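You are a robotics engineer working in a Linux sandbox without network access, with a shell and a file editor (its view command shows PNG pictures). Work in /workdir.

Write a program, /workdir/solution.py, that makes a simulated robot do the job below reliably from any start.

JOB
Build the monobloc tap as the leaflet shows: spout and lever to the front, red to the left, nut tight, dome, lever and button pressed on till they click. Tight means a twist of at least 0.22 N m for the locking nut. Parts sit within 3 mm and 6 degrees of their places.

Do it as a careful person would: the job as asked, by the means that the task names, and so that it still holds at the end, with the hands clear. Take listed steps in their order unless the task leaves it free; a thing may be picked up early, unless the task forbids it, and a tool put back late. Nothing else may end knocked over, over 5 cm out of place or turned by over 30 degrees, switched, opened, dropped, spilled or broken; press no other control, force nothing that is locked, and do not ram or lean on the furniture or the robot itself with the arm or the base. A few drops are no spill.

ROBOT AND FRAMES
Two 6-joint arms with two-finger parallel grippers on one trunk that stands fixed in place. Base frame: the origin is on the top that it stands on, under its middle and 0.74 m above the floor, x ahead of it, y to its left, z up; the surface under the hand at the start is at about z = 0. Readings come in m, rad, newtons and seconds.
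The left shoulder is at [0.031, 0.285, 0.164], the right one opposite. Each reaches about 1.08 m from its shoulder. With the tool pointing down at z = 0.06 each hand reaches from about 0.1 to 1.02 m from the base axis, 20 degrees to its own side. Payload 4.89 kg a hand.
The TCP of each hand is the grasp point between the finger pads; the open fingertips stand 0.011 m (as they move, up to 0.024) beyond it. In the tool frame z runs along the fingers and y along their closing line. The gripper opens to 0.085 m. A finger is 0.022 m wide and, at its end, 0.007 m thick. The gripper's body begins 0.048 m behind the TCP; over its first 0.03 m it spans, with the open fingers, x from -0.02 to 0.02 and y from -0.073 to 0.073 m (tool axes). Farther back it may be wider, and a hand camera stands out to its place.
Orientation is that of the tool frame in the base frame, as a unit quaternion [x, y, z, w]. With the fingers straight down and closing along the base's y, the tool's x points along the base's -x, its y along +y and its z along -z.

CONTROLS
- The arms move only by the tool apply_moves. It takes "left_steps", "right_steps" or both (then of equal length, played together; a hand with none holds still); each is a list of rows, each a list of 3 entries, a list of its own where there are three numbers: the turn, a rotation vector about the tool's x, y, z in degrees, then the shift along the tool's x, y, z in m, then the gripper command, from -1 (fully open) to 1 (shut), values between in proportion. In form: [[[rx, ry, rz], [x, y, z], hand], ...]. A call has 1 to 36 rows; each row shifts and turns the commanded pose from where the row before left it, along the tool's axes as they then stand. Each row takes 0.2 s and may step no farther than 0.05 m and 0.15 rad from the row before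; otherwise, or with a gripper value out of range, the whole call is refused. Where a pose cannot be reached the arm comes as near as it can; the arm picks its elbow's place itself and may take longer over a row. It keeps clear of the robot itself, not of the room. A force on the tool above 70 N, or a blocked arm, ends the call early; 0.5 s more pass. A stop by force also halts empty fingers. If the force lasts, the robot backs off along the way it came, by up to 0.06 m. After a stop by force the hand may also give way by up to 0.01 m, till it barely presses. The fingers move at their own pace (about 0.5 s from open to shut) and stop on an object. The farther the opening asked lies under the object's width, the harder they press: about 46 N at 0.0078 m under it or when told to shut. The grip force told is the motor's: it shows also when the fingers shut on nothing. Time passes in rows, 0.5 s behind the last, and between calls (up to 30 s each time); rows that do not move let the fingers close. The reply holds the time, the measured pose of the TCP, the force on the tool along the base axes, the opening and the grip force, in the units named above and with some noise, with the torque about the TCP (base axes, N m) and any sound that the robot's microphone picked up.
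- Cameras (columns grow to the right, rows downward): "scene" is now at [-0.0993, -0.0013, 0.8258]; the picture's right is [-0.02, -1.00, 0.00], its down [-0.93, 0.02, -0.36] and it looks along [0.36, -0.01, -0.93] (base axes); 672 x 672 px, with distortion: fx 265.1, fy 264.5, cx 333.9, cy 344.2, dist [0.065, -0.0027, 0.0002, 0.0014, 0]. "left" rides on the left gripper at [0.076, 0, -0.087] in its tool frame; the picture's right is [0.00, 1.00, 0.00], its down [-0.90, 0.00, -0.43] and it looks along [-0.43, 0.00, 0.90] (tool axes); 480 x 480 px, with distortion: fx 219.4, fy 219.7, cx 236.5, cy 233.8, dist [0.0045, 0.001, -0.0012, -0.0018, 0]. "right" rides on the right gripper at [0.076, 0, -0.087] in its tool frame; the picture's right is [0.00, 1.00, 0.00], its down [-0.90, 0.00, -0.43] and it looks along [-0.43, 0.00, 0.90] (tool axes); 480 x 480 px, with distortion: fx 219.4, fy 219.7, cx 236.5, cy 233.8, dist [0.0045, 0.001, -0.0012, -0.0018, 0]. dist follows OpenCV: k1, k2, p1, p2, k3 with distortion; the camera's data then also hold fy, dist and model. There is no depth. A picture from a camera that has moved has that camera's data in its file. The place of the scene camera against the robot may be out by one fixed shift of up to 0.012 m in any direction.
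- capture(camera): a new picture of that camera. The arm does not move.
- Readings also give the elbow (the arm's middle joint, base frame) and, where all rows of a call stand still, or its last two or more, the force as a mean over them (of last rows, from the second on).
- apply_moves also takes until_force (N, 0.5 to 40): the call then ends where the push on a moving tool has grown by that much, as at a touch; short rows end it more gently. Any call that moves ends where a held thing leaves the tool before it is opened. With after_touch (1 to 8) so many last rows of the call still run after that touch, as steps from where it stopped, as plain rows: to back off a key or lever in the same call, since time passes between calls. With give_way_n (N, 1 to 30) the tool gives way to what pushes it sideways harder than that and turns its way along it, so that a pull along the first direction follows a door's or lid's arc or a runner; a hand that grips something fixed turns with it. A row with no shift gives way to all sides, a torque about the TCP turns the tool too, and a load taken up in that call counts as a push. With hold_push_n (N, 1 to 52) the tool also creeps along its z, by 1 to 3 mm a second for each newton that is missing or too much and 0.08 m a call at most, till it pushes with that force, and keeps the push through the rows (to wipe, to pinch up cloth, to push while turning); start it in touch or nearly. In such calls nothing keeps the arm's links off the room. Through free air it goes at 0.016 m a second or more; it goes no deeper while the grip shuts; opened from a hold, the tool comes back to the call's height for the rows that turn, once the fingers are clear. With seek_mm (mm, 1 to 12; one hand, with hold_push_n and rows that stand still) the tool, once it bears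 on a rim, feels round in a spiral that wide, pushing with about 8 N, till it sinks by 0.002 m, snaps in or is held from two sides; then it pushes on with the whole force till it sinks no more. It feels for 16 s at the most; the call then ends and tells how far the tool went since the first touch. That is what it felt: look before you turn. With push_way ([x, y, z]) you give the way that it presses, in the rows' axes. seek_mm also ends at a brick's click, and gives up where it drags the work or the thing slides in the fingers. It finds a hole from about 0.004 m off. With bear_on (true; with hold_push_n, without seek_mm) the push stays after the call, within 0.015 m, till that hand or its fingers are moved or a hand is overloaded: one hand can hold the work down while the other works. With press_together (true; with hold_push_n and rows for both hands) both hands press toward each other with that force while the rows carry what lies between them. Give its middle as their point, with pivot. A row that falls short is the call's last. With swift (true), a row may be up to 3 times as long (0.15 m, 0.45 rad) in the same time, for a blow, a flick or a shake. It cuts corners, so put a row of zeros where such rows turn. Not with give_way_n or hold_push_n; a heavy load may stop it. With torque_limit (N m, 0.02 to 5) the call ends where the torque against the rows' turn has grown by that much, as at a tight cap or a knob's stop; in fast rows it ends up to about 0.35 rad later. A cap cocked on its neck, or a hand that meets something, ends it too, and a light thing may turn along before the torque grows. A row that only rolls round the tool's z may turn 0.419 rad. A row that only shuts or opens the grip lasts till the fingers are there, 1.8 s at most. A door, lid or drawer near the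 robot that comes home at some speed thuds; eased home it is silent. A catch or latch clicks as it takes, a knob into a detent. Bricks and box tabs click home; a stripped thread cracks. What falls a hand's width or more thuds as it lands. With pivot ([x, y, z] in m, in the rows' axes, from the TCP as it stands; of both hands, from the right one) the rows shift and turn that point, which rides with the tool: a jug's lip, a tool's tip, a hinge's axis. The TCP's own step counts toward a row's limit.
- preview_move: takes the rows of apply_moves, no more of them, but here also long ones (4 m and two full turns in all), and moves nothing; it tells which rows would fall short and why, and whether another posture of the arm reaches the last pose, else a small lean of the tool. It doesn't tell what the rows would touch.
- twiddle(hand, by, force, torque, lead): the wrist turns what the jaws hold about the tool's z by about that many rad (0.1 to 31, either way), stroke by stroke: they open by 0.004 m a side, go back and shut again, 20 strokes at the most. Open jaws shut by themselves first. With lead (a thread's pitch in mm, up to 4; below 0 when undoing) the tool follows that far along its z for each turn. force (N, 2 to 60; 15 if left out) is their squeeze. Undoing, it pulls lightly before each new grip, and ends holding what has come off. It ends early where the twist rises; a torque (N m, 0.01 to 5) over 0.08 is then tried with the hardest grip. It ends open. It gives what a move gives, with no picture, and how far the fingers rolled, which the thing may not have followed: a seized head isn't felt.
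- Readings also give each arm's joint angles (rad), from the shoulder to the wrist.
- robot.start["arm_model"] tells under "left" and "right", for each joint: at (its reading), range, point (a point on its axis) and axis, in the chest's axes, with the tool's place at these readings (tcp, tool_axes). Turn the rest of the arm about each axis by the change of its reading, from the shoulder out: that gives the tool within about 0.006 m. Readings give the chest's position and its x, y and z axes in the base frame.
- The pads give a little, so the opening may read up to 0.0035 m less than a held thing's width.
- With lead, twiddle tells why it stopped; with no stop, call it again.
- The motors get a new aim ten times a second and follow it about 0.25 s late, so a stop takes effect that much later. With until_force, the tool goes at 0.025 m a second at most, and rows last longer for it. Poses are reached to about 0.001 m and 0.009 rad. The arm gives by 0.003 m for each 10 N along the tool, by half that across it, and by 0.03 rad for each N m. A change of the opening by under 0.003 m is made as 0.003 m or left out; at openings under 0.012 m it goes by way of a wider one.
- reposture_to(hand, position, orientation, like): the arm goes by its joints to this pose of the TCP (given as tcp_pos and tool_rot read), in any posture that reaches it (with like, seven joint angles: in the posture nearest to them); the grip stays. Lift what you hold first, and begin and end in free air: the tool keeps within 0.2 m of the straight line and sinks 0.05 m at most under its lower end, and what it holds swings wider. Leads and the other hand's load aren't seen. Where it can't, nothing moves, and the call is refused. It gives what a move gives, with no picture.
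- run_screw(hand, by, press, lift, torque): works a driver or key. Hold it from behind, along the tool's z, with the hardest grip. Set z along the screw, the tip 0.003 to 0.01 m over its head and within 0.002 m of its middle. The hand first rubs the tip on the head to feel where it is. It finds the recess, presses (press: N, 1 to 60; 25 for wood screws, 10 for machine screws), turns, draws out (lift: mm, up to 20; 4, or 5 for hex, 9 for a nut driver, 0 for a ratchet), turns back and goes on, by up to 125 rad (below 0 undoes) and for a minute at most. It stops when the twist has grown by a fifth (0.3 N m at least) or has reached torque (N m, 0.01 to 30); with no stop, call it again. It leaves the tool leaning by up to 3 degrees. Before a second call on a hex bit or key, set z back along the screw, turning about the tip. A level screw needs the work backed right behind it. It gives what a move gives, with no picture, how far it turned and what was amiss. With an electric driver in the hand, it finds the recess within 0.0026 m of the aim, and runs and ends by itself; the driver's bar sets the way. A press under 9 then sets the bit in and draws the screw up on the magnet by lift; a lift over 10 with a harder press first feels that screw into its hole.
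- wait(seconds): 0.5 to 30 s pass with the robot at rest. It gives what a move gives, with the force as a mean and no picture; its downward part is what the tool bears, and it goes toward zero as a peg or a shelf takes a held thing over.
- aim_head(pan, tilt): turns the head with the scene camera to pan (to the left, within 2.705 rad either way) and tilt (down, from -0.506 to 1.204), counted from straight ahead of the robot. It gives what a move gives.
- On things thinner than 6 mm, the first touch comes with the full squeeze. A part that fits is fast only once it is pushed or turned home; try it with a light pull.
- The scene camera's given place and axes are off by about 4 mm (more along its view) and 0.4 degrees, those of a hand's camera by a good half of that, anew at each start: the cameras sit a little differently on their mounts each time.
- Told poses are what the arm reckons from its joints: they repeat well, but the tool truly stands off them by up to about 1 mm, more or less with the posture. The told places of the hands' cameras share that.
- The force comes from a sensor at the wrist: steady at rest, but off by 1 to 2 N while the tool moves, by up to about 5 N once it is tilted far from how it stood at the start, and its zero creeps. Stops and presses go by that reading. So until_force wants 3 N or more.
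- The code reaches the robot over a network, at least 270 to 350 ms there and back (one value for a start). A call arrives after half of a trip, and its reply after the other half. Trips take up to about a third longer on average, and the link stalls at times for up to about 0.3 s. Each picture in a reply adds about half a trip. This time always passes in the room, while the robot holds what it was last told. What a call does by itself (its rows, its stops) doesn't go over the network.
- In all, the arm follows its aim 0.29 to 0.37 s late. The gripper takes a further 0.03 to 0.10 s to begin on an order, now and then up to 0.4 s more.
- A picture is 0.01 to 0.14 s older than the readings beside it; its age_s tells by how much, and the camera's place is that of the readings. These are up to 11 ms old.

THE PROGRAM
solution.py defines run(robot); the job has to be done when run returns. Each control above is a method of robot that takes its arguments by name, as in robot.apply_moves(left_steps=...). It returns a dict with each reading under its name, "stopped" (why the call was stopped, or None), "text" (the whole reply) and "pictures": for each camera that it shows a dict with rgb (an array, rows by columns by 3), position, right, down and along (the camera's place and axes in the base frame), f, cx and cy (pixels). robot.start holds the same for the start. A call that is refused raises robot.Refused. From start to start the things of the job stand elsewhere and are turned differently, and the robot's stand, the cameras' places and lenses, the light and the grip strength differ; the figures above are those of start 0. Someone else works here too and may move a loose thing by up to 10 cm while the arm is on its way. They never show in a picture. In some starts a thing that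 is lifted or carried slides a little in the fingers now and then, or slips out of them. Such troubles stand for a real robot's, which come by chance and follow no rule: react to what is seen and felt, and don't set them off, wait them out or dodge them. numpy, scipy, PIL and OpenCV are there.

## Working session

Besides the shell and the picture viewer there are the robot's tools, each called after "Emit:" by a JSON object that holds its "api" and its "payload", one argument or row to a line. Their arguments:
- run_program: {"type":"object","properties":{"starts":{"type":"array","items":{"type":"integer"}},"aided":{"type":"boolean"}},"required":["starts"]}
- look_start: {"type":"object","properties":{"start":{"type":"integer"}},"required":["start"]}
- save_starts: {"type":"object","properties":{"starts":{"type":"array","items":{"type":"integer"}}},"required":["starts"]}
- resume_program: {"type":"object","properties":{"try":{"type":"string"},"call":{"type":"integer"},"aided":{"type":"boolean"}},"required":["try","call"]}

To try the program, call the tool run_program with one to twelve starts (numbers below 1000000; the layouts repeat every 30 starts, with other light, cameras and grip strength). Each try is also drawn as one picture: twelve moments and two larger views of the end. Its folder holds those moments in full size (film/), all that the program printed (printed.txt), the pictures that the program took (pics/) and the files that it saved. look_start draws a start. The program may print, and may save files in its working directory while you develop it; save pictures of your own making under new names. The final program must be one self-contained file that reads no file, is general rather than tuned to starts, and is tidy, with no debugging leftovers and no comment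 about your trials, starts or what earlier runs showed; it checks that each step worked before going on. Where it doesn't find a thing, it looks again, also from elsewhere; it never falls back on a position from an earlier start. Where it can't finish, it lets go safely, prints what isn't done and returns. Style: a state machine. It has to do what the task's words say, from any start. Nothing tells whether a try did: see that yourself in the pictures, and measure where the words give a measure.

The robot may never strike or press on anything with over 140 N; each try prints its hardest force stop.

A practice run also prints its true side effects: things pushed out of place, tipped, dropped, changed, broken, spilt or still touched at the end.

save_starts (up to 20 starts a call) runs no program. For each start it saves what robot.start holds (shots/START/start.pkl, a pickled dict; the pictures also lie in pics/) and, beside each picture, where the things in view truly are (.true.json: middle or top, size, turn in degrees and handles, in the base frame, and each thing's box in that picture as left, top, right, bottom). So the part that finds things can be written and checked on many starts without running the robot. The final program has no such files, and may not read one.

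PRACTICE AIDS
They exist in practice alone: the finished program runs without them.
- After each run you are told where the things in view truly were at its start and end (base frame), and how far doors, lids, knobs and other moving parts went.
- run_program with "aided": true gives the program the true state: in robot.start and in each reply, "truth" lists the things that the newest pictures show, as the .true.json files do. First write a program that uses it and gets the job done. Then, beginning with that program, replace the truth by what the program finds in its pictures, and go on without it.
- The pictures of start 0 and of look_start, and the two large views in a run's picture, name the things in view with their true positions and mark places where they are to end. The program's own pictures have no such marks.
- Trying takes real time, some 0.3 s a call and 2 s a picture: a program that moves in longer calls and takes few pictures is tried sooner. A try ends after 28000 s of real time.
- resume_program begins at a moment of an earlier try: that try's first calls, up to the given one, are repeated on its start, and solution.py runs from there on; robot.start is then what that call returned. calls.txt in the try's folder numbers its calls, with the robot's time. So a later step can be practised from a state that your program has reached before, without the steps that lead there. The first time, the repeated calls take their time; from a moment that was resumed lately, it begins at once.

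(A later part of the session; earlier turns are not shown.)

```bash
cd /workdir && wc -l src/*.py && cat src/00_head.py src/10_shapes.py src/15_models.py src/20_arm.py
```

```text
   93 src/00_head.py
  129 src/10_shapes.py
   42 src/15_models.py
  109 src/20_arm.py
  218 src/30_view.py
  196 src/35_search.py
  214 src/40_parts.py
  161 src/50_hand.py
  150 src/55_plan.py
  461 src/60_job.py
 1773 total
"""Builds the monobloc tap: finds each part with the cameras, fits it on the body and checks it.

Lengths are in metres and angles in radians unless a name or a docstring says otherwise.
A pose is a 4 x 4 matrix in the robot's base frame.
"""
import contextlib
import copy
import itertools
from dataclasses import dataclass, field, replace

import cv2
import numpy as np
from scipy.spatial import cKDTree
from scipy.spatial.transform import Rotation

MM = 0.001
DEG = np.pi / 180
X, Y, UP = np.eye(3)


# ---------------------------------------------------------------- geometry

def unit(v):
    return v / (np.linalg.norm(v, axis=-1, keepdims=True) + 1e-12)


def dot(a, b):
    return np.einsum('...i,...i->...', a, b)


def wrap(angle, period=2 * np.pi):
    return (angle + period / 2) % period - period / 2


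def frame(rotation=np.eye(3), origin=np.zeros(3)):
    """Poses from rotations and origins, either of which may be a stack."""
    rotation, origin = np.asarray(rotation, float), np.asarray(origin, float)
    pose = np.zeros(np.broadcast_shapes(rotation.shape[:-2], origin.shape[:-1]) + (4, 4))
    pose[..., :3, :3], pose[..., :3, 3], pose[..., 3, 3] = rotation, origin, 1
    return pose


def shift(x=0.0, y=0.0, z=0.0):
    return frame(origin=[x, y, z])


def turn(axis, angle):
    return frame(Rotation.from_rotvec(np.multiply.outer(angle, axis)).as_matrix())


def moved(pose, offset):
    """The pose shifted along the base axes."""
    return frame(pose[..., :3, :3], pose[..., :3, 3] + offset)


def carry(pose, points):
    return points @ pose[:3, :3].T + pose[:3, 3]


def inverse(pose):
    return np.linalg.inv(pose)


def rotation_between(a, b):
    """The rotation vector that takes pose a to pose b, along the axes of a."""
    return Rotation.from_matrix(np.swapaxes(a[..., :3, :3], -1, -2) @ b[..., :3, :3]).as_rotvec()


def distance(a, b):
    return np.linalg.norm(a[..., :3, 3] - b[..., :3, 3], axis=-1)


def heading(pose):
    return np.arctan2(pose[..., 1, 0], pose[..., 0, 0])


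def tilt(pose):
    return np.arccos(np.clip(pose[..., 2, 2], -1, 1))


def combinations(*choices):
    """One flat array for each list of choices, together running through all their combinations."""
    return [values.ravel() for values in np.meshgrid(*choices, indexing='ij')]


def capsule_gaps(centres, radii, ends, capsule_radii):
    """For each of N postures, the gap of each of K balls to the nearest of C capsules."""
    start, span = ends[:, None, :, 0], ends[:, None, :, 1] - ends[:, None, :, 0]
    offset = centres[:, :, None] - start
    along = np.clip(dot(offset, span) / (dot(span, span) + 1e-12), 0, 1)
    return (np.linalg.norm(offset - along[..., None] * span, axis=-1) - capsule_radii).min(axis=2) - radii


# ---------------------------------------------------------------- shapes (given in millimetres)

CHROME, WHITE, BRASS, BLUE, RED, WOOD, DARK, MAT, PLAIN = range(9)
ROUND = np.arange(48) * 2 * np.pi / 48


def loop(radius, z, corners=0, angles=ROUND):
    """A level circle, or a regular polygon around it with a flat toward +x."""
    if corners:
        radius = radius / np.cos(wrap(angles, 2 * np.pi / corners))
    return np.column_stack([radius * np.cos(angles), radius * np.sin(angles), z + 0 * angles])


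def lathe(*profile):
    """Loops along a profile that runs outward at the bottom, then upward and inward."""
    return np.array([loop(*point) for point in profile])


def box(x, y, z):
    corners = np.array([[x[0], y[0]], [x[1], y[0]], [x[1], y[1]], [x[0], y[1]]], float)
    middle = 0 * corners + corners.mean(axis=0)
    return np.array([np.column_stack([outline, np.full(4, height)])
                     for outline, height in ((middle, z[0]), (corners, z[0]), (corners, z[1]), (middle, z[1]))])


def disc(radius, centre):
    return lathe((radius, 0), (0, 0))[:, ::2] + centre


def pipe(radius, path):
    """A round pipe along a path in the x-z plane, shut at its far end."""
    path = np.array([[x, 0, z] for x, z in path], float)
    normals = np.cross(unit(np.gradient(path, axis=0)), -Y)
    cos, sin = np.cos(ROUND[::2, None]), np.sin(ROUND[::2, None])
    loops = [centre + radius * (cos * normal + sin * Y) for centre, normal in zip(path, normals)]
    return np.array(loops + [0 * loops[-1] + path[-1]])


def evenly(weights, count):
    """So many indices, each as often as its weight deserves."""
    return np.searchsorted(np.cumsum(weights), (np.arange(count) + 0.5) / count * weights.sum())


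def scatter(quads, areas, count):
    """Points spread evenly over quadrilaterals, and the one that each lies on."""
    index = evenly(areas, count)
    u, v = (np.arange(count)[:, None] * [0.754878, 0.56984] % 1).T[:, :, None]
    q = quads[index]
    return (q[:, 0] * (1 - u) + q[:, 1] * u) * (1 - v) + (q[:, 3] * (1 - u) + q[:, 2] * u) * v, index


def mirrors_mat(colours, normals, rays, up):
    """Where chrome throws the look down to the bench, so that it hardly stands out from it."""
    return (colours == CHROME) & (2 * dot(normals, rays) * (normals @ up) - rays @ up < -0.15)


class Shape:
    """A thing's surface, from lofts: each a stack of loops with the colours of the bands between them."""

    def __init__(self, *lofts, spacing=3 * MM):
        quads, colours, edges = [], [], []
        for loops, colour in lofts:
            loops = loops * MM
            after = np.roll(loops, -1, axis=1)
            index = sum(map(len, quads)) + np.arange(loops[1:, :, 0].size).reshape(len(loops) - 1, -1)
            quads.append(np.stack([loops[:-1], after[:-1], after[1:], loops[1:]], axis=2).reshape(-1, 4, 3))
            colours.append(np.broadcast_to(np.reshape(colour, (len(colour), -1)) if np.ndim(colour) else colour,
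                                           index.shape).ravel())
            closed = np.allclose(loops[0], loops[-1])
            edges += [(loops[1:-1], after[1:-1], index[:-1], index[1:]),
                      (loops[:-1], loops[1:], np.roll(index, 1, axis=1), index),
                      (loops[:1], after[:1], index[-1:] if closed else index[:1], index[:1])]
        self.quads, colours = np.concatenate(quads), np.concatenate(colours)
        spans = np.cross(self.quads[:, 2] - self.quads[:, 0], self.quads[:, 3] - self.quads[:, 1]) / 2
        self.normals, areas = unit(spans / MM ** 2), np.linalg.norm(spans, axis=1)
        self.low, self.high = self.quads.min(axis=(0, 1)), self.quads.max(axis=(0, 1))
        self.middle = (self.low + self.high) / 2
        self.radius = np.linalg.norm(self.quads - self.middle, axis=-1).max()

        start, end = (np.concatenate([edge[k].reshape(-1, 3) for edge in edges]) for k in (0, 1))
        faces = np.column_stack([np.concatenate([edge[k].ravel() for edge in edges]) for k in (2, 3)])
        pieces = np.ceil(np.linalg.norm(end - start, axis=1) / (1.3 * spacing) - 0.05).astype(int)
        edge = np.repeat(np.arange(len(pieces)), pieces)
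        share = (np.arange(len(edge)) - np.repeat(np.cumsum(pieces) - pieces, pieces) + 0.5) / pieces[edge]
        self.edge_points = start[edge] + share[:, None] * (end - start)[edge]
        self.edge_steps = (end - start)[edge] / pieces[edge, None]
        a, b = faces[edge].T
        self.edge_normals, self.edge_colours = (self.normals[a], self.normals[b]), (colours[a], colours[b])
        self.edge_sharp = (dot(*self.edge_normals) < np.cos(28 * DEG)) | (colours[a] != colours[b]) | (a == b)

        inner = scatter(self.quads, areas, int(areas.sum() / spacing ** 2))[0]
        self.skin = np.vstack([inner, self.edge_points[self.edge_sharp]])
        colour_share = np.bincount(colours, areas)[colours] / areas.sum()
        self.spots, index = scatter(self.quads, areas / np.minimum(colour_share, 0.05), 500)
        self.spot_normals, self.spot_colours = self.normals[index], colours[index]

    def hides(self, eye, points):
        """Which points this shape hides from an eye; both are given in the shape's frame."""
        facing = dot(self.normals, eye - self.quads[:, 0]) > 0
        corners, normals, rays = self.quads[facing] - eye, self.normals[facing], points - eye
        walls = np.cross(corners, np.roll(corners, -1, axis=1))
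        through = (walls @ rays.T <= 1e-12).all(axis=1)
        return (through & (normals @ rays.T < dot(normals, corners[:, 0])[:, None] - 0.25 * MM)).any(axis=0)

    def outline(self, eye, up):
        """Points, directions and weights (lengths, less where chrome mirrors the mat) of the edges that an eye sees."""
        rays = unit(eye - self.edge_points)
        facing = [dot(normals, rays) > 0 for normals in self.edge_normals]
        showing = [faces & ~mirrors_mat(colours, normals, rays, up)
                   for faces, colours, normals in zip(facing, self.edge_colours, self.edge_normals)]
        rim = (facing[0] != facing[1]) | (self.edge_sharp & facing[0])
        seen = np.flatnonzero(rim | (showing[0] != showing[1]))
        seen = seen[~self.hides(eye, self.edge_points[seen])]
        rays, steps = rays[seen], self.edge_steps[seen]
        contour = np.cross(self.edge_normals[0][seen] + self.edge_normals[1][seen], rays)
        directions = unit(np.where((rim & ~self.edge_sharp)[seen, None], contour, steps))
        lengths = np.abs(dot(steps, np.cross(rays, np.cross(directions, rays))))
        return self.edge_points[seen], directions, lengths * np.where((showing[0] | showing[1])[seen], 1, 0.3)

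    def face(self, eye, up):
        """Points and colours of the surface that an eye sees, and how squarely it sees them."""
        rays = unit(eye - self.spots)
        facing = dot(self.spot_normals, rays)
        telling = (self.spot_colours != PLAIN) & ~mirrors_mat(self.spot_colours, self.spot_normals, rays, up)
        seen = np.flatnonzero((facing > 0.2) & telling)
        seen = seen[~self.hides(eye, self.spots[seen])]
        return self.spots[seen], self.spot_colours[seen], facing[seen]


def cartridge_shape():
    foot = lathe((0, 0), (17.4, 0), (17.4, 4))
    foot[..., 0] = np.minimum(foot[..., 0], 10)
    body = lathe((17.4, 4), (17.4, 33.5), (11, 33.5), (11, 47.3), (4.5, 47.3, 4), (4.5, 66, 4), (0, 66))
    return Shape((np.vstack([foot, body]), [BLUE] * 5 + [WHITE] * 4), (disc(2.5, (0, 14.2, 33.7)), RED))


def lever_shape():
    hub = lathe((0, 12), (16, 12), (16, 0), (19.7, 0), (18.7, 25), (4.1, 25), (4.1, 30.5), (0, 30.5))
    handle = box((-90, -14), (-6.8, 6.8), (-5, 0))
    handle[..., 2] += 19.4 - 0.18 * handle[..., 0]
    return Shape((hub, CHROME), (handle, CHROME))


def spout_shape():
    bend = np.linspace(-25, 90, 9) * DEG
    path = [(-24, 24.4), (-60, 40.2), (-100, 57.7), *zip(-151.5 - 15 * np.sin(bend), 65 + 15 * np.cos(bend)), (-166.5, 51)]
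    return Shape((lathe((22, 0), (25.4, 0), (25.4, 50), (22, 50), (22, 0)), CHROME), (pipe(10, path), CHROME))


# Each part stands on its origin as it does on the finished tap: the front is -x and the left is +y.
BASE_RING = Shape((lathe((21.7, 0), (28.2, 0), (27.7, 7.4), (21.7, 10), (21.7, 0)), CHROME))
BEARING_RING = Shape((lathe((21.5, 0), (25.5, 0), (25.5, 8), (21.5, 8), (21.5, 0)), WHITE))
SPOUT = spout_shape()
CARTRIDGE = cartridge_shape()
NUT = Shape((lathe((21.5, 0), (23.3, 0), (23.3, 15), (16, 15, 6), (16, 26, 6), (11.4, 26), (11.4, 13.3), (21.5, 13.3),
                   (21.5, 0)), BRASS))
DOME = Shape((lathe((24.7, 0), (26.4, 0), (26.4, 20), (23.6, 30), (21, 35), (18.9, 35), (24.7, 20), (24.7, 0)), CHROME),
             (disc(24.7, (0, 0, 0)), DARK))
LEVER = lever_shape()
BUTTON = Shape((lathe((0, 5), (4.3, 5), (4.3, 0), (8.7, 0), (8.7, 9), (0, 9)), [np.where(ROUND < np.pi - 0.01, RED, BLUE)]),
               spacing=1.5 * MM)
LOOK_ALIKES = {CARTRIDGE: (90, 180, 270), BUTTON: range(20, 360, 20)}
BLOCK = Shape((box((-55, 55), (-75, 75), (0, 38)), [PLAIN, PLAIN, WHITE]),
              (disc(5.8, (-34, 52, 38.3)), RED), (disc(5.8, (-34, -52, 38.3)), BLUE),
              (lathe((20.9, 38), (20.9, 128.7), (18.9, 130.8), (18.8, 97), (0, 97)), BRASS))
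REST = Shape((box((-113, 113), (-36, 36), (0, 8.5)), WOOD), (box((-104, -72), (-17.5, 17.5), (8.5, 60)), WOOD),
             (lathe((18.7, 8.5), (18.7, 22), (0, 22)) + (76.5, 0, 0), WOOD), spacing=5 * MM)
CARTON = Shape((box((-65, 65), (-150, 150), (0, 70)), WOOD), spacing=10 * MM)
LEAFLET = Shape((box((0, 2), (-210, 210), (0, 300)) @ turn(Y, 28 * DEG)[:3, :3].T, WHITE), spacing=10 * MM)


# ---------------------------------------------------------------- the arms as bodies

FULL_OPENING = 0.085
PAD_HALF_WIDTH = 0.011
HAND_DOWN = frame(np.diag([-1.0, 1.0, -1.0]))
SHOULDER = np.array([0.06, 0.42, 0.164])
JOINT_RANGE = np.array([[-2.9, 2.9], [-1.6, 1.9], [0.15, 2.8], [-1.1, 4.7], [0.25, 2.89], [-2.95, 2.95]])
MAST = np.array([[[[0.028, 0, 0], [-0.228, 0, 0.83]], [[0, 0, 0], [0, 0, 0.02]]]]), np.array([0.01, 0.03])
SELF_MARGIN = 0.03


def tip_reach(opening):
    """How far the fingertips stand beyond the TCP."""
    return np.interp(opening / MM, [0, 18, 35, 50, 57, 70, 85], [24.1, 24.3, 23.3, 21.0, 19.6, 16.2, 11.0]) * MM


def hand_balls(opening):
    """Centres in the tool frame and radii of balls that cover the hand."""
    tip, half = tip_reach(opening), opening / 2
    finger = [(x, half + 0.0035, tip - back, 0.004)
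              for x in (-0.007, 0, 0.007) for back in (0.004, 0.011, 0.018, 0.026, 0.034)]
    finger += [(0, half + 0.012, tip - 0.036, 0.011), (0, half + 0.017, tip - 0.052, 0.015),
               (0, half / 2 + 0.034, -0.055, 0.016), (0, 0.052, -0.082, 0.021), (0, 0.022, -0.068, 0.02)]
    balls = finger + [(x, -y, z, r) for x, y, z, r in finger]
    balls += [(0, 0, -0.068, 0.02), (0, 0, -0.11, 0.04), (0, 0, -0.145, 0.04), (0, 0, -0.18, 0.04),
              (0.08, 0, -0.102, 0.026), (0.05, 0, -0.112, 0.02), (-0.04, 0, -0.105, 0.025)]
    balls = np.array(balls)
    return balls[:, :3], balls[:, 3]


class Posture:
    """Joint angles and link capsules of one arm for a stack of tool poses."""

    RADII = np.array([0.075, 0.06, 0.06, 0.05, 0.055, 0.038, 0.04, 0.04, 0.04])

    def __init__(self, side, poses):
        self.poses = poses = poses.reshape(-1, 4, 4)
        flip = np.array([1, side, 1])
        x, z = poses[:, :3, 0] * flip, poses[:, :3, 2] * flip
        wrist = poses[:, :3, 3] * flip - 0.242 * z
        reach = wrist - SHOULDER
        offset = 0.134 / np.hypot(reach[:, 0], reach[:, 1])
        swing = np.arctan2(-reach[:, 1], reach[:, 0]) - np.arcsin(np.minimum(offset, 1))
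        out = np.column_stack([np.cos(swing), -np.sin(swing), 0 * swing])
        across = np.cross(UP, out)

        def in_plane(angle):
            return np.sin(angle)[:, None] * out + np.cos(angle)[:, None] * UP

        pitch = np.arctan2(-dot(z, out), -z[:, 2])
        link = in_plane(pitch + np.pi / 2)
        ahead, above = dot(reach - 0.1 * link, out), (reach - 0.1 * link)[:, 2]
        fold = np.arccos(np.clip((ahead ** 2 + above ** 2 - 0.425 ** 2 - 0.392 ** 2) / (2 * 0.425 * 0.392), -1, 1))
        lift = np.arctan2(ahead, above) - np.arctan2(0.392 * np.sin(fold), 0.425 + 0.392 * np.cos(fold))
        sideways = np.cross(z, link)
        self.roll = np.arctan2(dot(x, sideways), -dot(x, link))
        self.roll_axes = -link * flip, sideways * flip
        self.joints = np.column_stack([swing, lift, fold, lift + fold - pitch, np.arccos(-dot(z, across)), self.roll])
        self.reachable = (offset < 0.9) & np.all(
            (self.joints > JOINT_RANGE[:, 0]) & (self.joints < JOINT_RANGE[:, 1]), axis=1)

        shoulder = SHOULDER + 0 * out
        elbow = shoulder + 0.425 * in_plane(lift)
        fore = elbow + 0.392 * in_plane(lift + fold)
        self.links = np.array([
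            (shoulder - 0.164 * UP, shoulder - 0.12 * UP), (shoulder - 0.1 * UP, shoulder + 0.02 * UP),
            (shoulder - 0.038 * across, shoulder - 0.158 * across), (shoulder - 0.138 * across, elbow - 0.138 * across),
            (elbow - 0.027 * across, elbow - 0.147 * across), (elbow - 0.007 * across, fore - 0.007 * across),
            (fore + 0.013 * across, fore - 0.127 * across), (wrist - 0.11 * link, wrist + 0.01 * link),
            (wrist - 0.02 * z, wrist + 0.06 * z)]).transpose(2, 0, 1, 3) * flip

    def link_balls(self, first, last):
        """Balls strung along some of the links."""
        ends = self.links[:, first:last + 1]
        share = np.linspace(0, 1, 6)[:, None]
        centres = ends[:, :, None, 0] * (1 - share) + ends[:, :, None, 1] * share
        return centres.reshape(len(ends), -1, 3), np.repeat(self.RADII[first:last + 1], len(share))

    def place(self, points):
        """Points of the tool frame, in the base frame for each posture."""
        return np.einsum('nij,kj->nki', self.poses[:, :3, :3], points) + self.poses[:, None, :3, 3]


def glide(side, start, goal, stride, arc=False):
    """Tool poses from start to goal, one for each row, with the wrist rolling evenly inside its range."""
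    rolls = Posture(side, np.array([start, goal])).roll
    foot = complex(SHOULDER[0], side * SHOULDER[1])

    def at(share):
        share = share[:, None]
        origin = start[:3, 3] * (1 - share) + goal[:3, 3] * share
        if arc:
            a, b = complex(*start[:2, 3]) - foot, complex(*goal[:2, 3]) - foot
            spot = foot + a * (b / a) ** share[:, 0]
            origin[:, 0], origin[:, 1] = spot.real, spot.imag
        z = unit(start[:3, 2] * (1 - share) + goal[:3, 2] * share)
        roll = rolls[0] * (1 - share) + rolls[1] * share
        zero, quarter = Posture(side, frame(np.stack([z, z, z], axis=-1), origin)).roll_axes
        x = zero * np.cos(roll) + quarter * np.sin(roll)
        return frame(np.stack([x, np.cross(z, x), z], axis=-1), origin)

    fine = np.linspace(0, 1, 61)
    poses = at(fine)
    rows = np.maximum(distance(poses[:-1], poses[1:]) / stride,
                      np.linalg.norm(rotation_between(poses[:-1], poses[1:]), axis=1) / 0.13)
    rows = np.concatenate([[0], np.cumsum(rows + 1e-9)])
    return at(np.interp(np.linspace(0, rows[-1], int(np.ceil(rows[-1])) + 1)[1:], rows, fine))
```

```bash
cd /workdir && cat src/30_view.py src/35_search.py
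```

```text
# ---------------------------------------------------------------- pictures

CAMERA = frame(np.array([[0, -0.9034, -0.4287], [1, 0, 0], [0, -0.4287, 0.9034]]), [0.076, 0, -0.087])
MAT_COLOUR = np.array([88.0, 106.0, 78.0])


@dataclass(eq=False)
class Thing:
    """A shape at a pose. It is level if it stands flat on a known floor; merit tells how well it was seen."""
    shape: Shape
    pose: np.ndarray
    level: bool = True
    merit: float = 0.0

    @property
    def middle(self):
        return carry(self.pose, self.shape.middle)

    @property
    def skin(self):
        return carry(self.pose, self.shape.skin)

    def hides(self, eye, points):
        rays = unit(points - eye)
        near = np.linalg.norm(np.cross(rays, self.middle - eye), axis=1) < self.shape.radius
        if near.any():
            local = inverse(self.pose)
            near[near] = self.shape.hides(carry(local, eye), carry(local, points[near]))
        return near


def sample(image, pixels, interpolation=cv2.INTER_LINEAR):
    """The values of an image at a stack of (column, row) places; zero outside it."""
    count = pixels.size // 2
    grid = np.zeros((count // 256 + 1, 256, 2), np.float32)
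    grid.reshape(-1, 2)[:count] = pixels.reshape(-1, 2)
    values = cv2.remap(image, grid, None, interpolation).reshape(grid.size // 2, -1)
    return values[:count].reshape(pixels.shape[:-1] + image.shape[2:])


class View:
    """One picture, with the pose of its camera (x right, y down, z along the view)."""

    def __init__(self, picture, mount=np.eye(4), opening=None):
        axes = Rotation.from_matrix(np.column_stack([picture[k] for k in ('right', 'down', 'along')]))
        self.told = frame(axes.as_matrix(), picture['position'])
        self.pose = self.told @ mount
        self.focus = np.array([picture['f'], picture.get('fy', picture['f'])])
        self.centre = np.array([picture['cx'], picture['cy']])
        self.lens = np.array(picture.get('dist', np.zeros(5)), float)
        self.rgb = cv2.GaussianBlur(np.asarray(picture['rgb'], np.float32), (0, 0), 0.5)
        self.clear = np.pad(np.ones(np.subtract(self.rgb.shape[:2], 6), np.float32), 3)
        if opening is not None:
            self.blank_fingers(opening)
        red, green, blue = np.moveaxis(self.rgb, -1, 0)
        mat = (green > 1.03 * red) & (green > 1.12 * blue) & (green > 40) & (self.clear > 0)
        self.mat_colour = np.median(self.rgb[mat], axis=0) if mat.sum() > 2000 else MAT_COLOUR
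        self.rgb = self.rgb * (MAT_COLOUR / self.mat_colour).astype(np.float32)
        self.slopes = [cv2.Scharr(self.rgb, -1, *axis, scale=1 / 32) for axis in ((1, 0), (0, 1))]

    @property
    def eye(self):
        return self.pose[:3, 3]

    @property
    def tool(self):
        return self.told @ inverse(CAMERA)

    def pixels(self, points):
        """Where points of the base frame show."""
        local = (points - self.eye) @ self.pose[:3, :3]
        x, y = np.clip(np.moveaxis(local[..., :2] / np.maximum(local[..., 2:], 1e-3), -1, 0), -2.5, 2.5)
        k1, k2, p1, p2, k3 = self.lens
        r2 = x * x + y * y
        gain = 1 + r2 * (k1 + r2 * (k2 + r2 * k3))
        return np.stack([x * gain + 2 * p1 * x * y + p2 * (r2 + 2 * x * x),
                         y * gain + 2 * p2 * x * y + p1 * (r2 + 2 * y * y)], axis=-1) * self.focus + self.centre

    def blank_fingers(self, opening):
        """Marks the part of a hand camera's picture that the gripper covers."""
        tip, half = tip_reach(opening) / MM, opening / MM / 2
        for side in (-1, 1):
            for corners in (box((-11, 11), (half, half + 8), (tip - 38, tip)),
                            box((-14, 14), (half + 3, half + 24), (tip - 60, tip - 36)),
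                            box((-19, 19), (half / 2 + 8, half + 32), (-80, tip - 52)),
                            box((-20, 20), (0, 90), (-80, -50))):
                self.blank(carry(self.tool, corners.reshape(-1, 3) * [MM, side * MM, MM]))
        self.clear = cv2.erode(self.clear, np.ones((5, 5), np.uint8))

    def blank(self, points):
        """Leaves out what lies behind the hull of some points."""
        ahead = points[(points - self.eye) @ self.pose[:3, 2] > 0.01]
        if len(ahead) > 2:
            cv2.fillConvexPoly(self.clear, cv2.convexHull(self.pixels(ahead).round().astype(np.int32)), 0)

    def without(self, things):
        """The same picture with some things left out."""
        view = copy.copy(self)
        view.clear = self.clear.copy()
        for thing in things:
            view.blank(thing.skin)
        return view

    def across(self, points, directions):
        """Pixels of edge points, and the picture's directions square to the edges."""
        pixels = self.pixels(points)
        along = unit((self.pixels(points + directions * 0.1 * MM) - pixels) / MM)
        return pixels, along[..., ::-1] * [1, -1]

    def edginess(self, pixels, normals, interpolation=cv2.INTER_LINEAR):
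        """The contrast of the picture's edges that run square to the given normals."""
        dx, dy = (sample(slope, pixels, interpolation) for slope in self.slopes)
        nx, ny = normals[..., :1].astype(np.float32), normals[..., 1:].astype(np.float32)
        square, along = dx * nx + dy * ny, dx * ny - dy * nx
        return np.maximum(np.sqrt(dot(square, square)) - np.sqrt(dot(along, along)), 0)

    def outline(self, thing, others=()):
        """The edges of a thing that this picture shows: points and directions in the thing's frame, and lengths."""
        points, directions, lengths = thing.shape.outline(carry(inverse(thing.pose), self.eye), thing.pose[2, :3])
        seen = self.shows(carry(thing.pose, points), others)
        return points[seen], directions[seen], lengths[seen]

    def shows(self, points, others=()):
        """Which points are in the picture and hidden by none of some things."""
        seen = sample(self.clear, self.pixels(points)) > 0.99
        for other in others:
            seen[seen] = ~other.hides(self.eye, points[seen])
        return seen


def firmness(contrast):
    """Contrast on a scale from 0 (grain) to 1 (a plain edge)."""
    return contrast ** 2 / (contrast ** 2 + 7.0 ** 2)


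class EdgeMatch:
    """The edges of a picture that lie near a thing's outline."""

    def __init__(self, view, thing, others, reach):
        self.view = view
        self.slack = np.hypot(0.8, 0.45 * MM * view.focus[0] / np.linalg.norm(thing.middle - view.eye))
        self.points, directions, self.lengths = view.outline(thing, others)
        if not len(self.points):
            return
        self.pixels, self.normals = view.across(carry(thing.pose, self.points), directions @ thing.pose[:3, :3].T)
        steps = np.arange(-reach - 0.5, reach + 0.6, 0.5)
        places = self.pixels[:, None] + steps[:, None] * self.normals[:, None]
        contrast = view.edginess(places, self.normals[:, None], cv2.INTER_CUBIC) * sample(view.clear, places)
        before, peak, after = contrast[:, :-2], contrast[:, 1:-1], contrast[:, 2:]
        self.strengths = np.where((peak > before) & (peak >= after), firmness(peak), 0)
        self.offsets = steps[1:-1] + np.clip(0.25 * (after - before) / np.maximum(2 * peak - before - after, 1e-6), -1, 1)

    def travel(self, pose):
        """How far the outline moves across itself, in pixels, if the thing takes another pose."""
        return dot(self.view.pixels(carry(pose, self.points)) - self.pixels, self.normals)

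    def pull(self, travel, spread):
        """For each point, how much it is drawn to the edges near it, and how far."""
        misses = self.offsets - travel[:, None]
        weights = self.strengths * np.exp(-0.5 * (misses / spread) ** 2)
        total = weights.sum(axis=1)
        return total / (total + 0.25), dot(weights, misses) / (total + 1e-9)

    def agreement(self):
        return (self.strengths * np.exp(-0.5 * (self.offsets / self.slack) ** 2)).max(axis=1)


def twist(values):
    """A small motion from a shift and a rotation vector."""
    return frame(Rotation.from_rotvec(values[3:]).as_matrix(), values[:3])


def fit(thing, views, leeway, others=(), reach=4.0, axes=np.eye(3), mount_leeway=None):
    """Draws a thing's outline onto the edges of some pictures and returns it there.

    leeway tells how far off its pose may be, as shifts along and turns about the given axes. With mount_leeway
    the camera's seat on the hand is fitted too, and the views are corrected by it.
    """
    scales = np.concatenate([leeway, np.zeros(6) if mount_leeway is None else mount_leeway])
    free = np.flatnonzero(scales)
    pivot, cameras = frame(axes, thing.middle), [view.pose for view in views]

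    def placed(values):
        full = np.zeros(12)
        full[free] = values * scales[free]
        for view, camera in zip(views, cameras):
            view.pose = camera @ twist(full[6:])
        return pivot @ twist(full[:6]) @ inverse(pivot) @ thing.pose

    values = np.zeros(len(free))
    for spreads in (reach * np.array([0.6, 0.5, 0.4, 0.3]), (1.2, 1.0, 0.9, 0.8), (0.8, 0.7, 0.6, 0.6)):
        current = Thing(thing.shape, placed(values))
        matches = [EdgeMatch(view, current, others, max(2.5 * spreads[0], 2.0)) for view in views]
        matches = [match for match in matches if len(match.points)]
        if not matches:
            break
        slopes = []
        for nudge in 0.01 * np.eye(len(free)):
            pose = placed(values + nudge)
            slopes.append([match.travel(pose) / 0.01 for match in matches])
        slopes, change = [np.column_stack(columns) for columns in zip(*slopes)], 0 * values
        for spread in np.repeat(spreads, 2):
            normal, drive = np.eye(len(free)), -(values + change)
            for match, slope in zip(matches, slopes):
                weights, misses = match.pull(slope @ change, spread)
                weights = weights * match.lengths / (6 * MM) / spread ** 2
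                normal, drive = normal + slope.T * weights @ slope, drive + slope.T @ (weights * misses)
            change = change + np.linalg.solve(normal, drive)
        values = values + change
    return replace(thing, pose=placed(values))


def edge_score(thing, views, others=()):
    """The share of a thing's outline that lies on edges of the pictures."""
    matches = [match for match in (EdgeMatch(view, thing, others, 2.5) for view in views) if len(match.points)]
    return sum(match.agreement() @ match.lengths for match in matches) / (sum(m.lengths.sum() for m in matches) + 0.01)


# ---------------------------------------------------------------- finding things

def ramp(value, zero, one):
    return np.clip((value - zero) / (one - zero), 0, 1)


def colour_likeness(rgb):
    """How well pixels that are balanced on the mat agree with each colour, along a new first axis."""
    red, green, blue = np.moveaxis(np.log(np.maximum(rgb, 0) + 8), -1, 0)
    warm, cool, light = red - green, blue - green, (red + green + blue) / 3 - np.log(98)
    likeness = {
        MAT: ramp(np.hypot(warm + 0.165, cool + 0.275), 0.11, 0.06) * ramp(light, -0.7, -0.45) * ramp(light, 0.5, 0.35),
        WHITE: ramp(np.hypot(warm + 0.055, cool + 0.11), 0.15, 0.07) * ramp(light, -0.6, -0.2),
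        WOOD: ramp(np.hypot(warm - 0.14, cool + 0.36), 0.19, 0.11),
        DARK: ramp(light, -0.25, -0.5),
        BRASS: ramp(cool, -0.38, -0.5) * ramp(warm, -0.14, -0.06) * ramp(warm, 0.55, 0.4),
        BLUE: ramp(cool, 0.08, 0.22) * ramp(cool - warm, 0.15, 0.4),
        RED: ramp(warm, 0.1, 0.35) * ramp(warm + cool, -0.05, 0.15),
        CHROME: ramp(warm + cool, -0.4, -0.3) * ramp(np.abs(cool + 0.08), 0.38, 0.26) * ramp(warm, 0.3, 0.18)}
    return np.array([likeness[colour] for colour in sorted(likeness)])


def colour_score(thing, views, others=()):
    """How well the pictures show a thing's colours where they belong; each colour counts alike."""
    hits, counts = np.zeros(MAT), np.zeros(MAT)
    for view in views:
        points, colours, weights = thing.shape.face(carry(inverse(thing.pose), view.eye), thing.pose[2, :3])
        places = carry(thing.pose, points)
        weights = weights * view.shows(places, others)
        likeness = colour_likeness(sample(view.rgb, view.pixels(places)))[colours, np.arange(len(colours))]
        hits, counts = hits + np.bincount(colours, weights * likeness, MAT), counts + np.bincount(colours, weights, MAT)
    trust = np.minimum(counts, 4)
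    return (trust @ (hits / (counts + 1e-9)) + 0.25) / (trust.sum() + 0.5)


def score(thing, views, others=()):
    """From 0 to 1, how well the pictures bear out that a thing is where it is said to be."""
    return edge_score(thing, views, others) * (0.25 + 0.75 * colour_score(thing, views, others))


def share_in_view(thing, view, others=()):
    return view.shows(carry(thing.pose, thing.shape.spots[::10]), others).mean()


class Overhead:
    """A picture redrawn as if its camera looked straight down, as maps of colours and of edges by their direction."""

    FOCUS, HALF, DIRECTIONS = 250, 360, 8

    def __init__(self, view):
        self.eye = view.eye
        steps = (np.arange(2 * self.HALF) - self.HALF) / self.FOCUS
        pixels = view.pixels(self.eye + np.stack(np.broadcast_arrays(steps, steps[:, None], -1), axis=-1))
        rgb, clear = sample(view.rgb, pixels), sample(view.clear, pixels) > 0.99
        dx, dy = (cv2.Scharr(rgb, -1, *axis, scale=1 / 32) for axis in ((1, 0), (0, 1)))
        lopsided, skew = dot(dx, dx) - dot(dy, dy), 2 * dot(dx, dy)
        contrast = np.sqrt(np.hypot(lopsided, skew))
        strength = firmness(contrast * np.minimum(1, 2.5 * contrast / (cv2.dilate(contrast, np.ones((3, 3))) + 1) - 1.3).clip(0))
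        direction = np.arctan2(skew, lopsided) / 2
        edges = [strength * ramp(np.abs(wrap(direction - k * np.pi / self.DIRECTIONS, np.pi)), 32 * DEG, 15 * DEG)
                 for k in range(self.DIRECTIONS)]
        self.seeds = [(np.argwhere((edge > 0.4) & clear)[:, ::-1] - self.HALF) / self.FOCUS for edge in edges]
        self.maps = np.array([np.where(clear, cv2.dilate(layer.astype(np.float32), np.ones((2, 2))), 0.2)
                              for layer in (*edges, *colour_likeness(rgb))], np.float32)

    def read(self, layers, points, places):
        """The maps' values at some points of a pattern, for each of the places that it is shifted to."""
        gain = self.FOCUS / (self.eye[2] - points[:, 2])
        column, row = (np.clip((places[:, k, None] + points[:, k] - self.eye[k]) * gain + self.HALF + 1,
                               0, 2 * self.HALF - 1).astype(int) for k in (0, 1))
        return self.maps[layers, row, column]

    def proposals(self, shape, stance, yaws):
        """(merit, pose) for where a shape's look from above turns up, in one stance turned by each yaw."""
        above = carry(inverse(stance), carry(stance, shape.middle) + 1.5 * UP)
        rim, directions, lengths = shape.outline(above, stance[2, :3])
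        rim, directions = (part[evenly(lengths, 48)] for part in (rim, directions))
        spots, colours, _ = shape.face(above, stance[2, :3])
        spots, colours = (part[evenly(1 / np.bincount(colours)[colours] ** 0.5, 24 * bool(len(colours)))]
                          for part in (spots, colours))
        found = []
        for pose in turn(UP, yaws) @ stance:
            edge, along = carry(pose, rim), directions @ pose[:3, :3].T
            if edge[:, 2].max() > self.eye[2] - 0.03:
                break
            layers = np.rint(np.arctan2(along[:, 0], -along[:, 1]) / np.pi * self.DIRECTIONS).astype(int) % self.DIRECTIONS
            places = np.vstack([self.eye[:2] + self.seeds[layers[k]] * (self.eye[2] - edge[k, 2]) - edge[k, :2]
                                for k in (2, 15, 28, 41)])
            places = places[on_bench(places + carry(pose, shape.middle)[:2])]
            merit = self.read(layers[::4], edge[::4], places).mean(axis=1)
            places = places[np.argsort(-merit)[:400 if len(yaws) > 1 else 4000]]
            paint = self.read(colours + self.DIRECTIONS, carry(pose, spots), places)
            merit = self.read(layers, edge, places).mean(axis=1) * (0.25 + 0.75 * (paint.sum(axis=1) + 1) / (len(spots) + 1))
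            for _ in range(3 if len(yaws) > 1 else 8):
                if len(merit) and merit.max() > 0.2:
                    best = merit.argmax()
                    found.append((merit[best], moved(pose, [*places[best], 0])))
                    merit[np.abs(places - places[best]).max(axis=1) < 0.012] = 0
        return found


@dataclass
class Stance:
    """A way for a shape to lie: its pose over the origin, and the span of yaws to try for it, in degrees.

    If it is propped, the shape can lie so only on or against another thing.
    """
    pose: np.ndarray
    yaws: float
    level: bool
    propped: bool


def lying(shape, roll=0, pitch=0, floor=0.0, yaws=360, level=True, propped=False):
    """The stance of a shape that is tipped by some degrees and set down on a floor."""
    pose = turn(X, roll * DEG) @ turn(Y, pitch * DEG)
    pose = moved(pose, UP * (floor - carry(pose, shape.skin)[:, 2].min()))
    return Stance(pose, yaws, level and roll % 180 == pitch % 180 == 0, propped or floor > 0)


ON_FLOOR = np.array([5 * MM, 5 * MM, 0.2 * MM, 0.1 * DEG, 0.1 * DEG, 8 * DEG])
ANYHOW = np.array([5 * MM, 5 * MM, 2 * MM, 5 * DEG, 5 * DEG, 8 * DEG])


def refit(thing, views, others=(), reach=4.0):
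    """A thing fitted anew to some pictures, with the merit that they give it."""
    thing = fit(thing, views, ON_FLOOR if thing.level else ANYHOW, others, reach)
    return replace(thing, merit=score(thing, views, others))


def likeliest(shape, poses, views, others=()):
    """The shape at that one of some poses which the pictures bear out best."""
    things = [Thing(shape, pose) for pose in poses]
    return max((replace(thing, merit=score(thing, views, others)) for thing in things), key=lambda thing: thing.merit)


def turned_best(thing, views, others=()):
    """A thing as it is, or turned about its axis if its coloured marks speak for that."""
    yaws = np.array(LOOK_ALIKES.get(thing.shape, ())) * DEG
    rival = likeliest(thing.shape, thing.pose @ turn(UP, yaws), views, others) if len(yaws) else thing
    return refit(replace(thing, pose=rival.pose), views, others) if rival.merit > thing.merit + 0.02 else thing


def on_bench(places):
    return (places[:, 0] > -0.05) & (places[:, 0] < 0.8) & (np.abs(places[:, 1]) < 0.75)


def search(shape, stances, views, overheads, others=(), tries=8, share=0.55):
    """The likeliest places of a shape in some pictures, the best first."""
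    proposals = []
    for stance, overhead in itertools.product(stances, overheads):
        span = np.ptp(carry(stance.pose, shape.spots)[:, :2], axis=0).max()
        count = min(int(span * stance.yaws * DEG / (7 * MM)) + 1, 120)
        yaws = (np.arange(count) / count - 0.5) * stance.yaws * DEG
        proposals += [(*proposal, stance) for proposal in overhead.proposals(shape, stance.pose, yaws)]
    tried, found = [], []
    for _, pose, stance in sorted(proposals, key=lambda proposal: -proposal[0]):
        thing = Thing(shape, pose, stance.level)
        rivals = [other for other, kind in tried if kind is stance and np.linalg.norm(other.middle - thing.middle) < 0.012]
        if len(rivals) > 3 or any(np.linalg.norm(rotation_between(other.pose, pose)) < 14 * DEG for other in rivals):
            continue
        useful = [view for view in views if share_in_view(thing, view, others) > share]
        if useful:
            tried.append((thing, stance))
            found.append(turned_best(refit(thing, useful, others, reach=3.0), useful, others))
        if len(tried) >= tries:
            break
    return sorted(found, key=lambda thing: -thing.merit)


IN_FINGERS = np.array([3 * MM, 0.4 * MM, 3 * MM, 0.7 * DEG, 5 * DEG, 1.5 * DEG])


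def search_in_hand(held, view, pads):
    """Where a held thing may have slid to, the likeliest first: along the pads, and about their closing line.

    pads is a pose between them, with the tool's axes.
    """
    ray = unit(held.middle - view.eye)
    across, along = combinations(np.arange(-24, 24.1, 1) * MM, np.arange(-12, 12.1, 3) * MM)
    offsets = np.outer(across, np.cross(pads[:3, 1], ray)) + np.outer(along, ray)
    proposals = []
    for angle in np.arange(-120, 121, 4) * DEG:
        pose = pads @ turn(Y, angle) @ inverse(pads) @ held.pose
        points, directions, lengths = view.outline(Thing(held.shape, pose))
        if lengths.sum() > 0.02:
            some = evenly(lengths, 70)
            pixels, normals = view.across(carry(pose, points[some]) + offsets[:, None], directions[some] @ pose[:3, :3].T)
            clear = sample(view.clear, pixels)
            merits = (firmness(view.edginess(pixels, normals)) * clear).sum(axis=1) / (clear.sum(axis=1) + 10)
            proposals.append((merits.max(), moved(pose, offsets[merits.argmax()])))
    found = [fit(Thing(held.shape, pose), [view], IN_FINGERS, reach=3, axes=pads[:3, :3])
             for _, pose in sorted(proposals, key=lambda proposal: -proposal[0])[:10]]
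    return sorted((replace(thing, merit=score(thing, [view])) for thing in found), key=lambda thing: -thing.merit)
```

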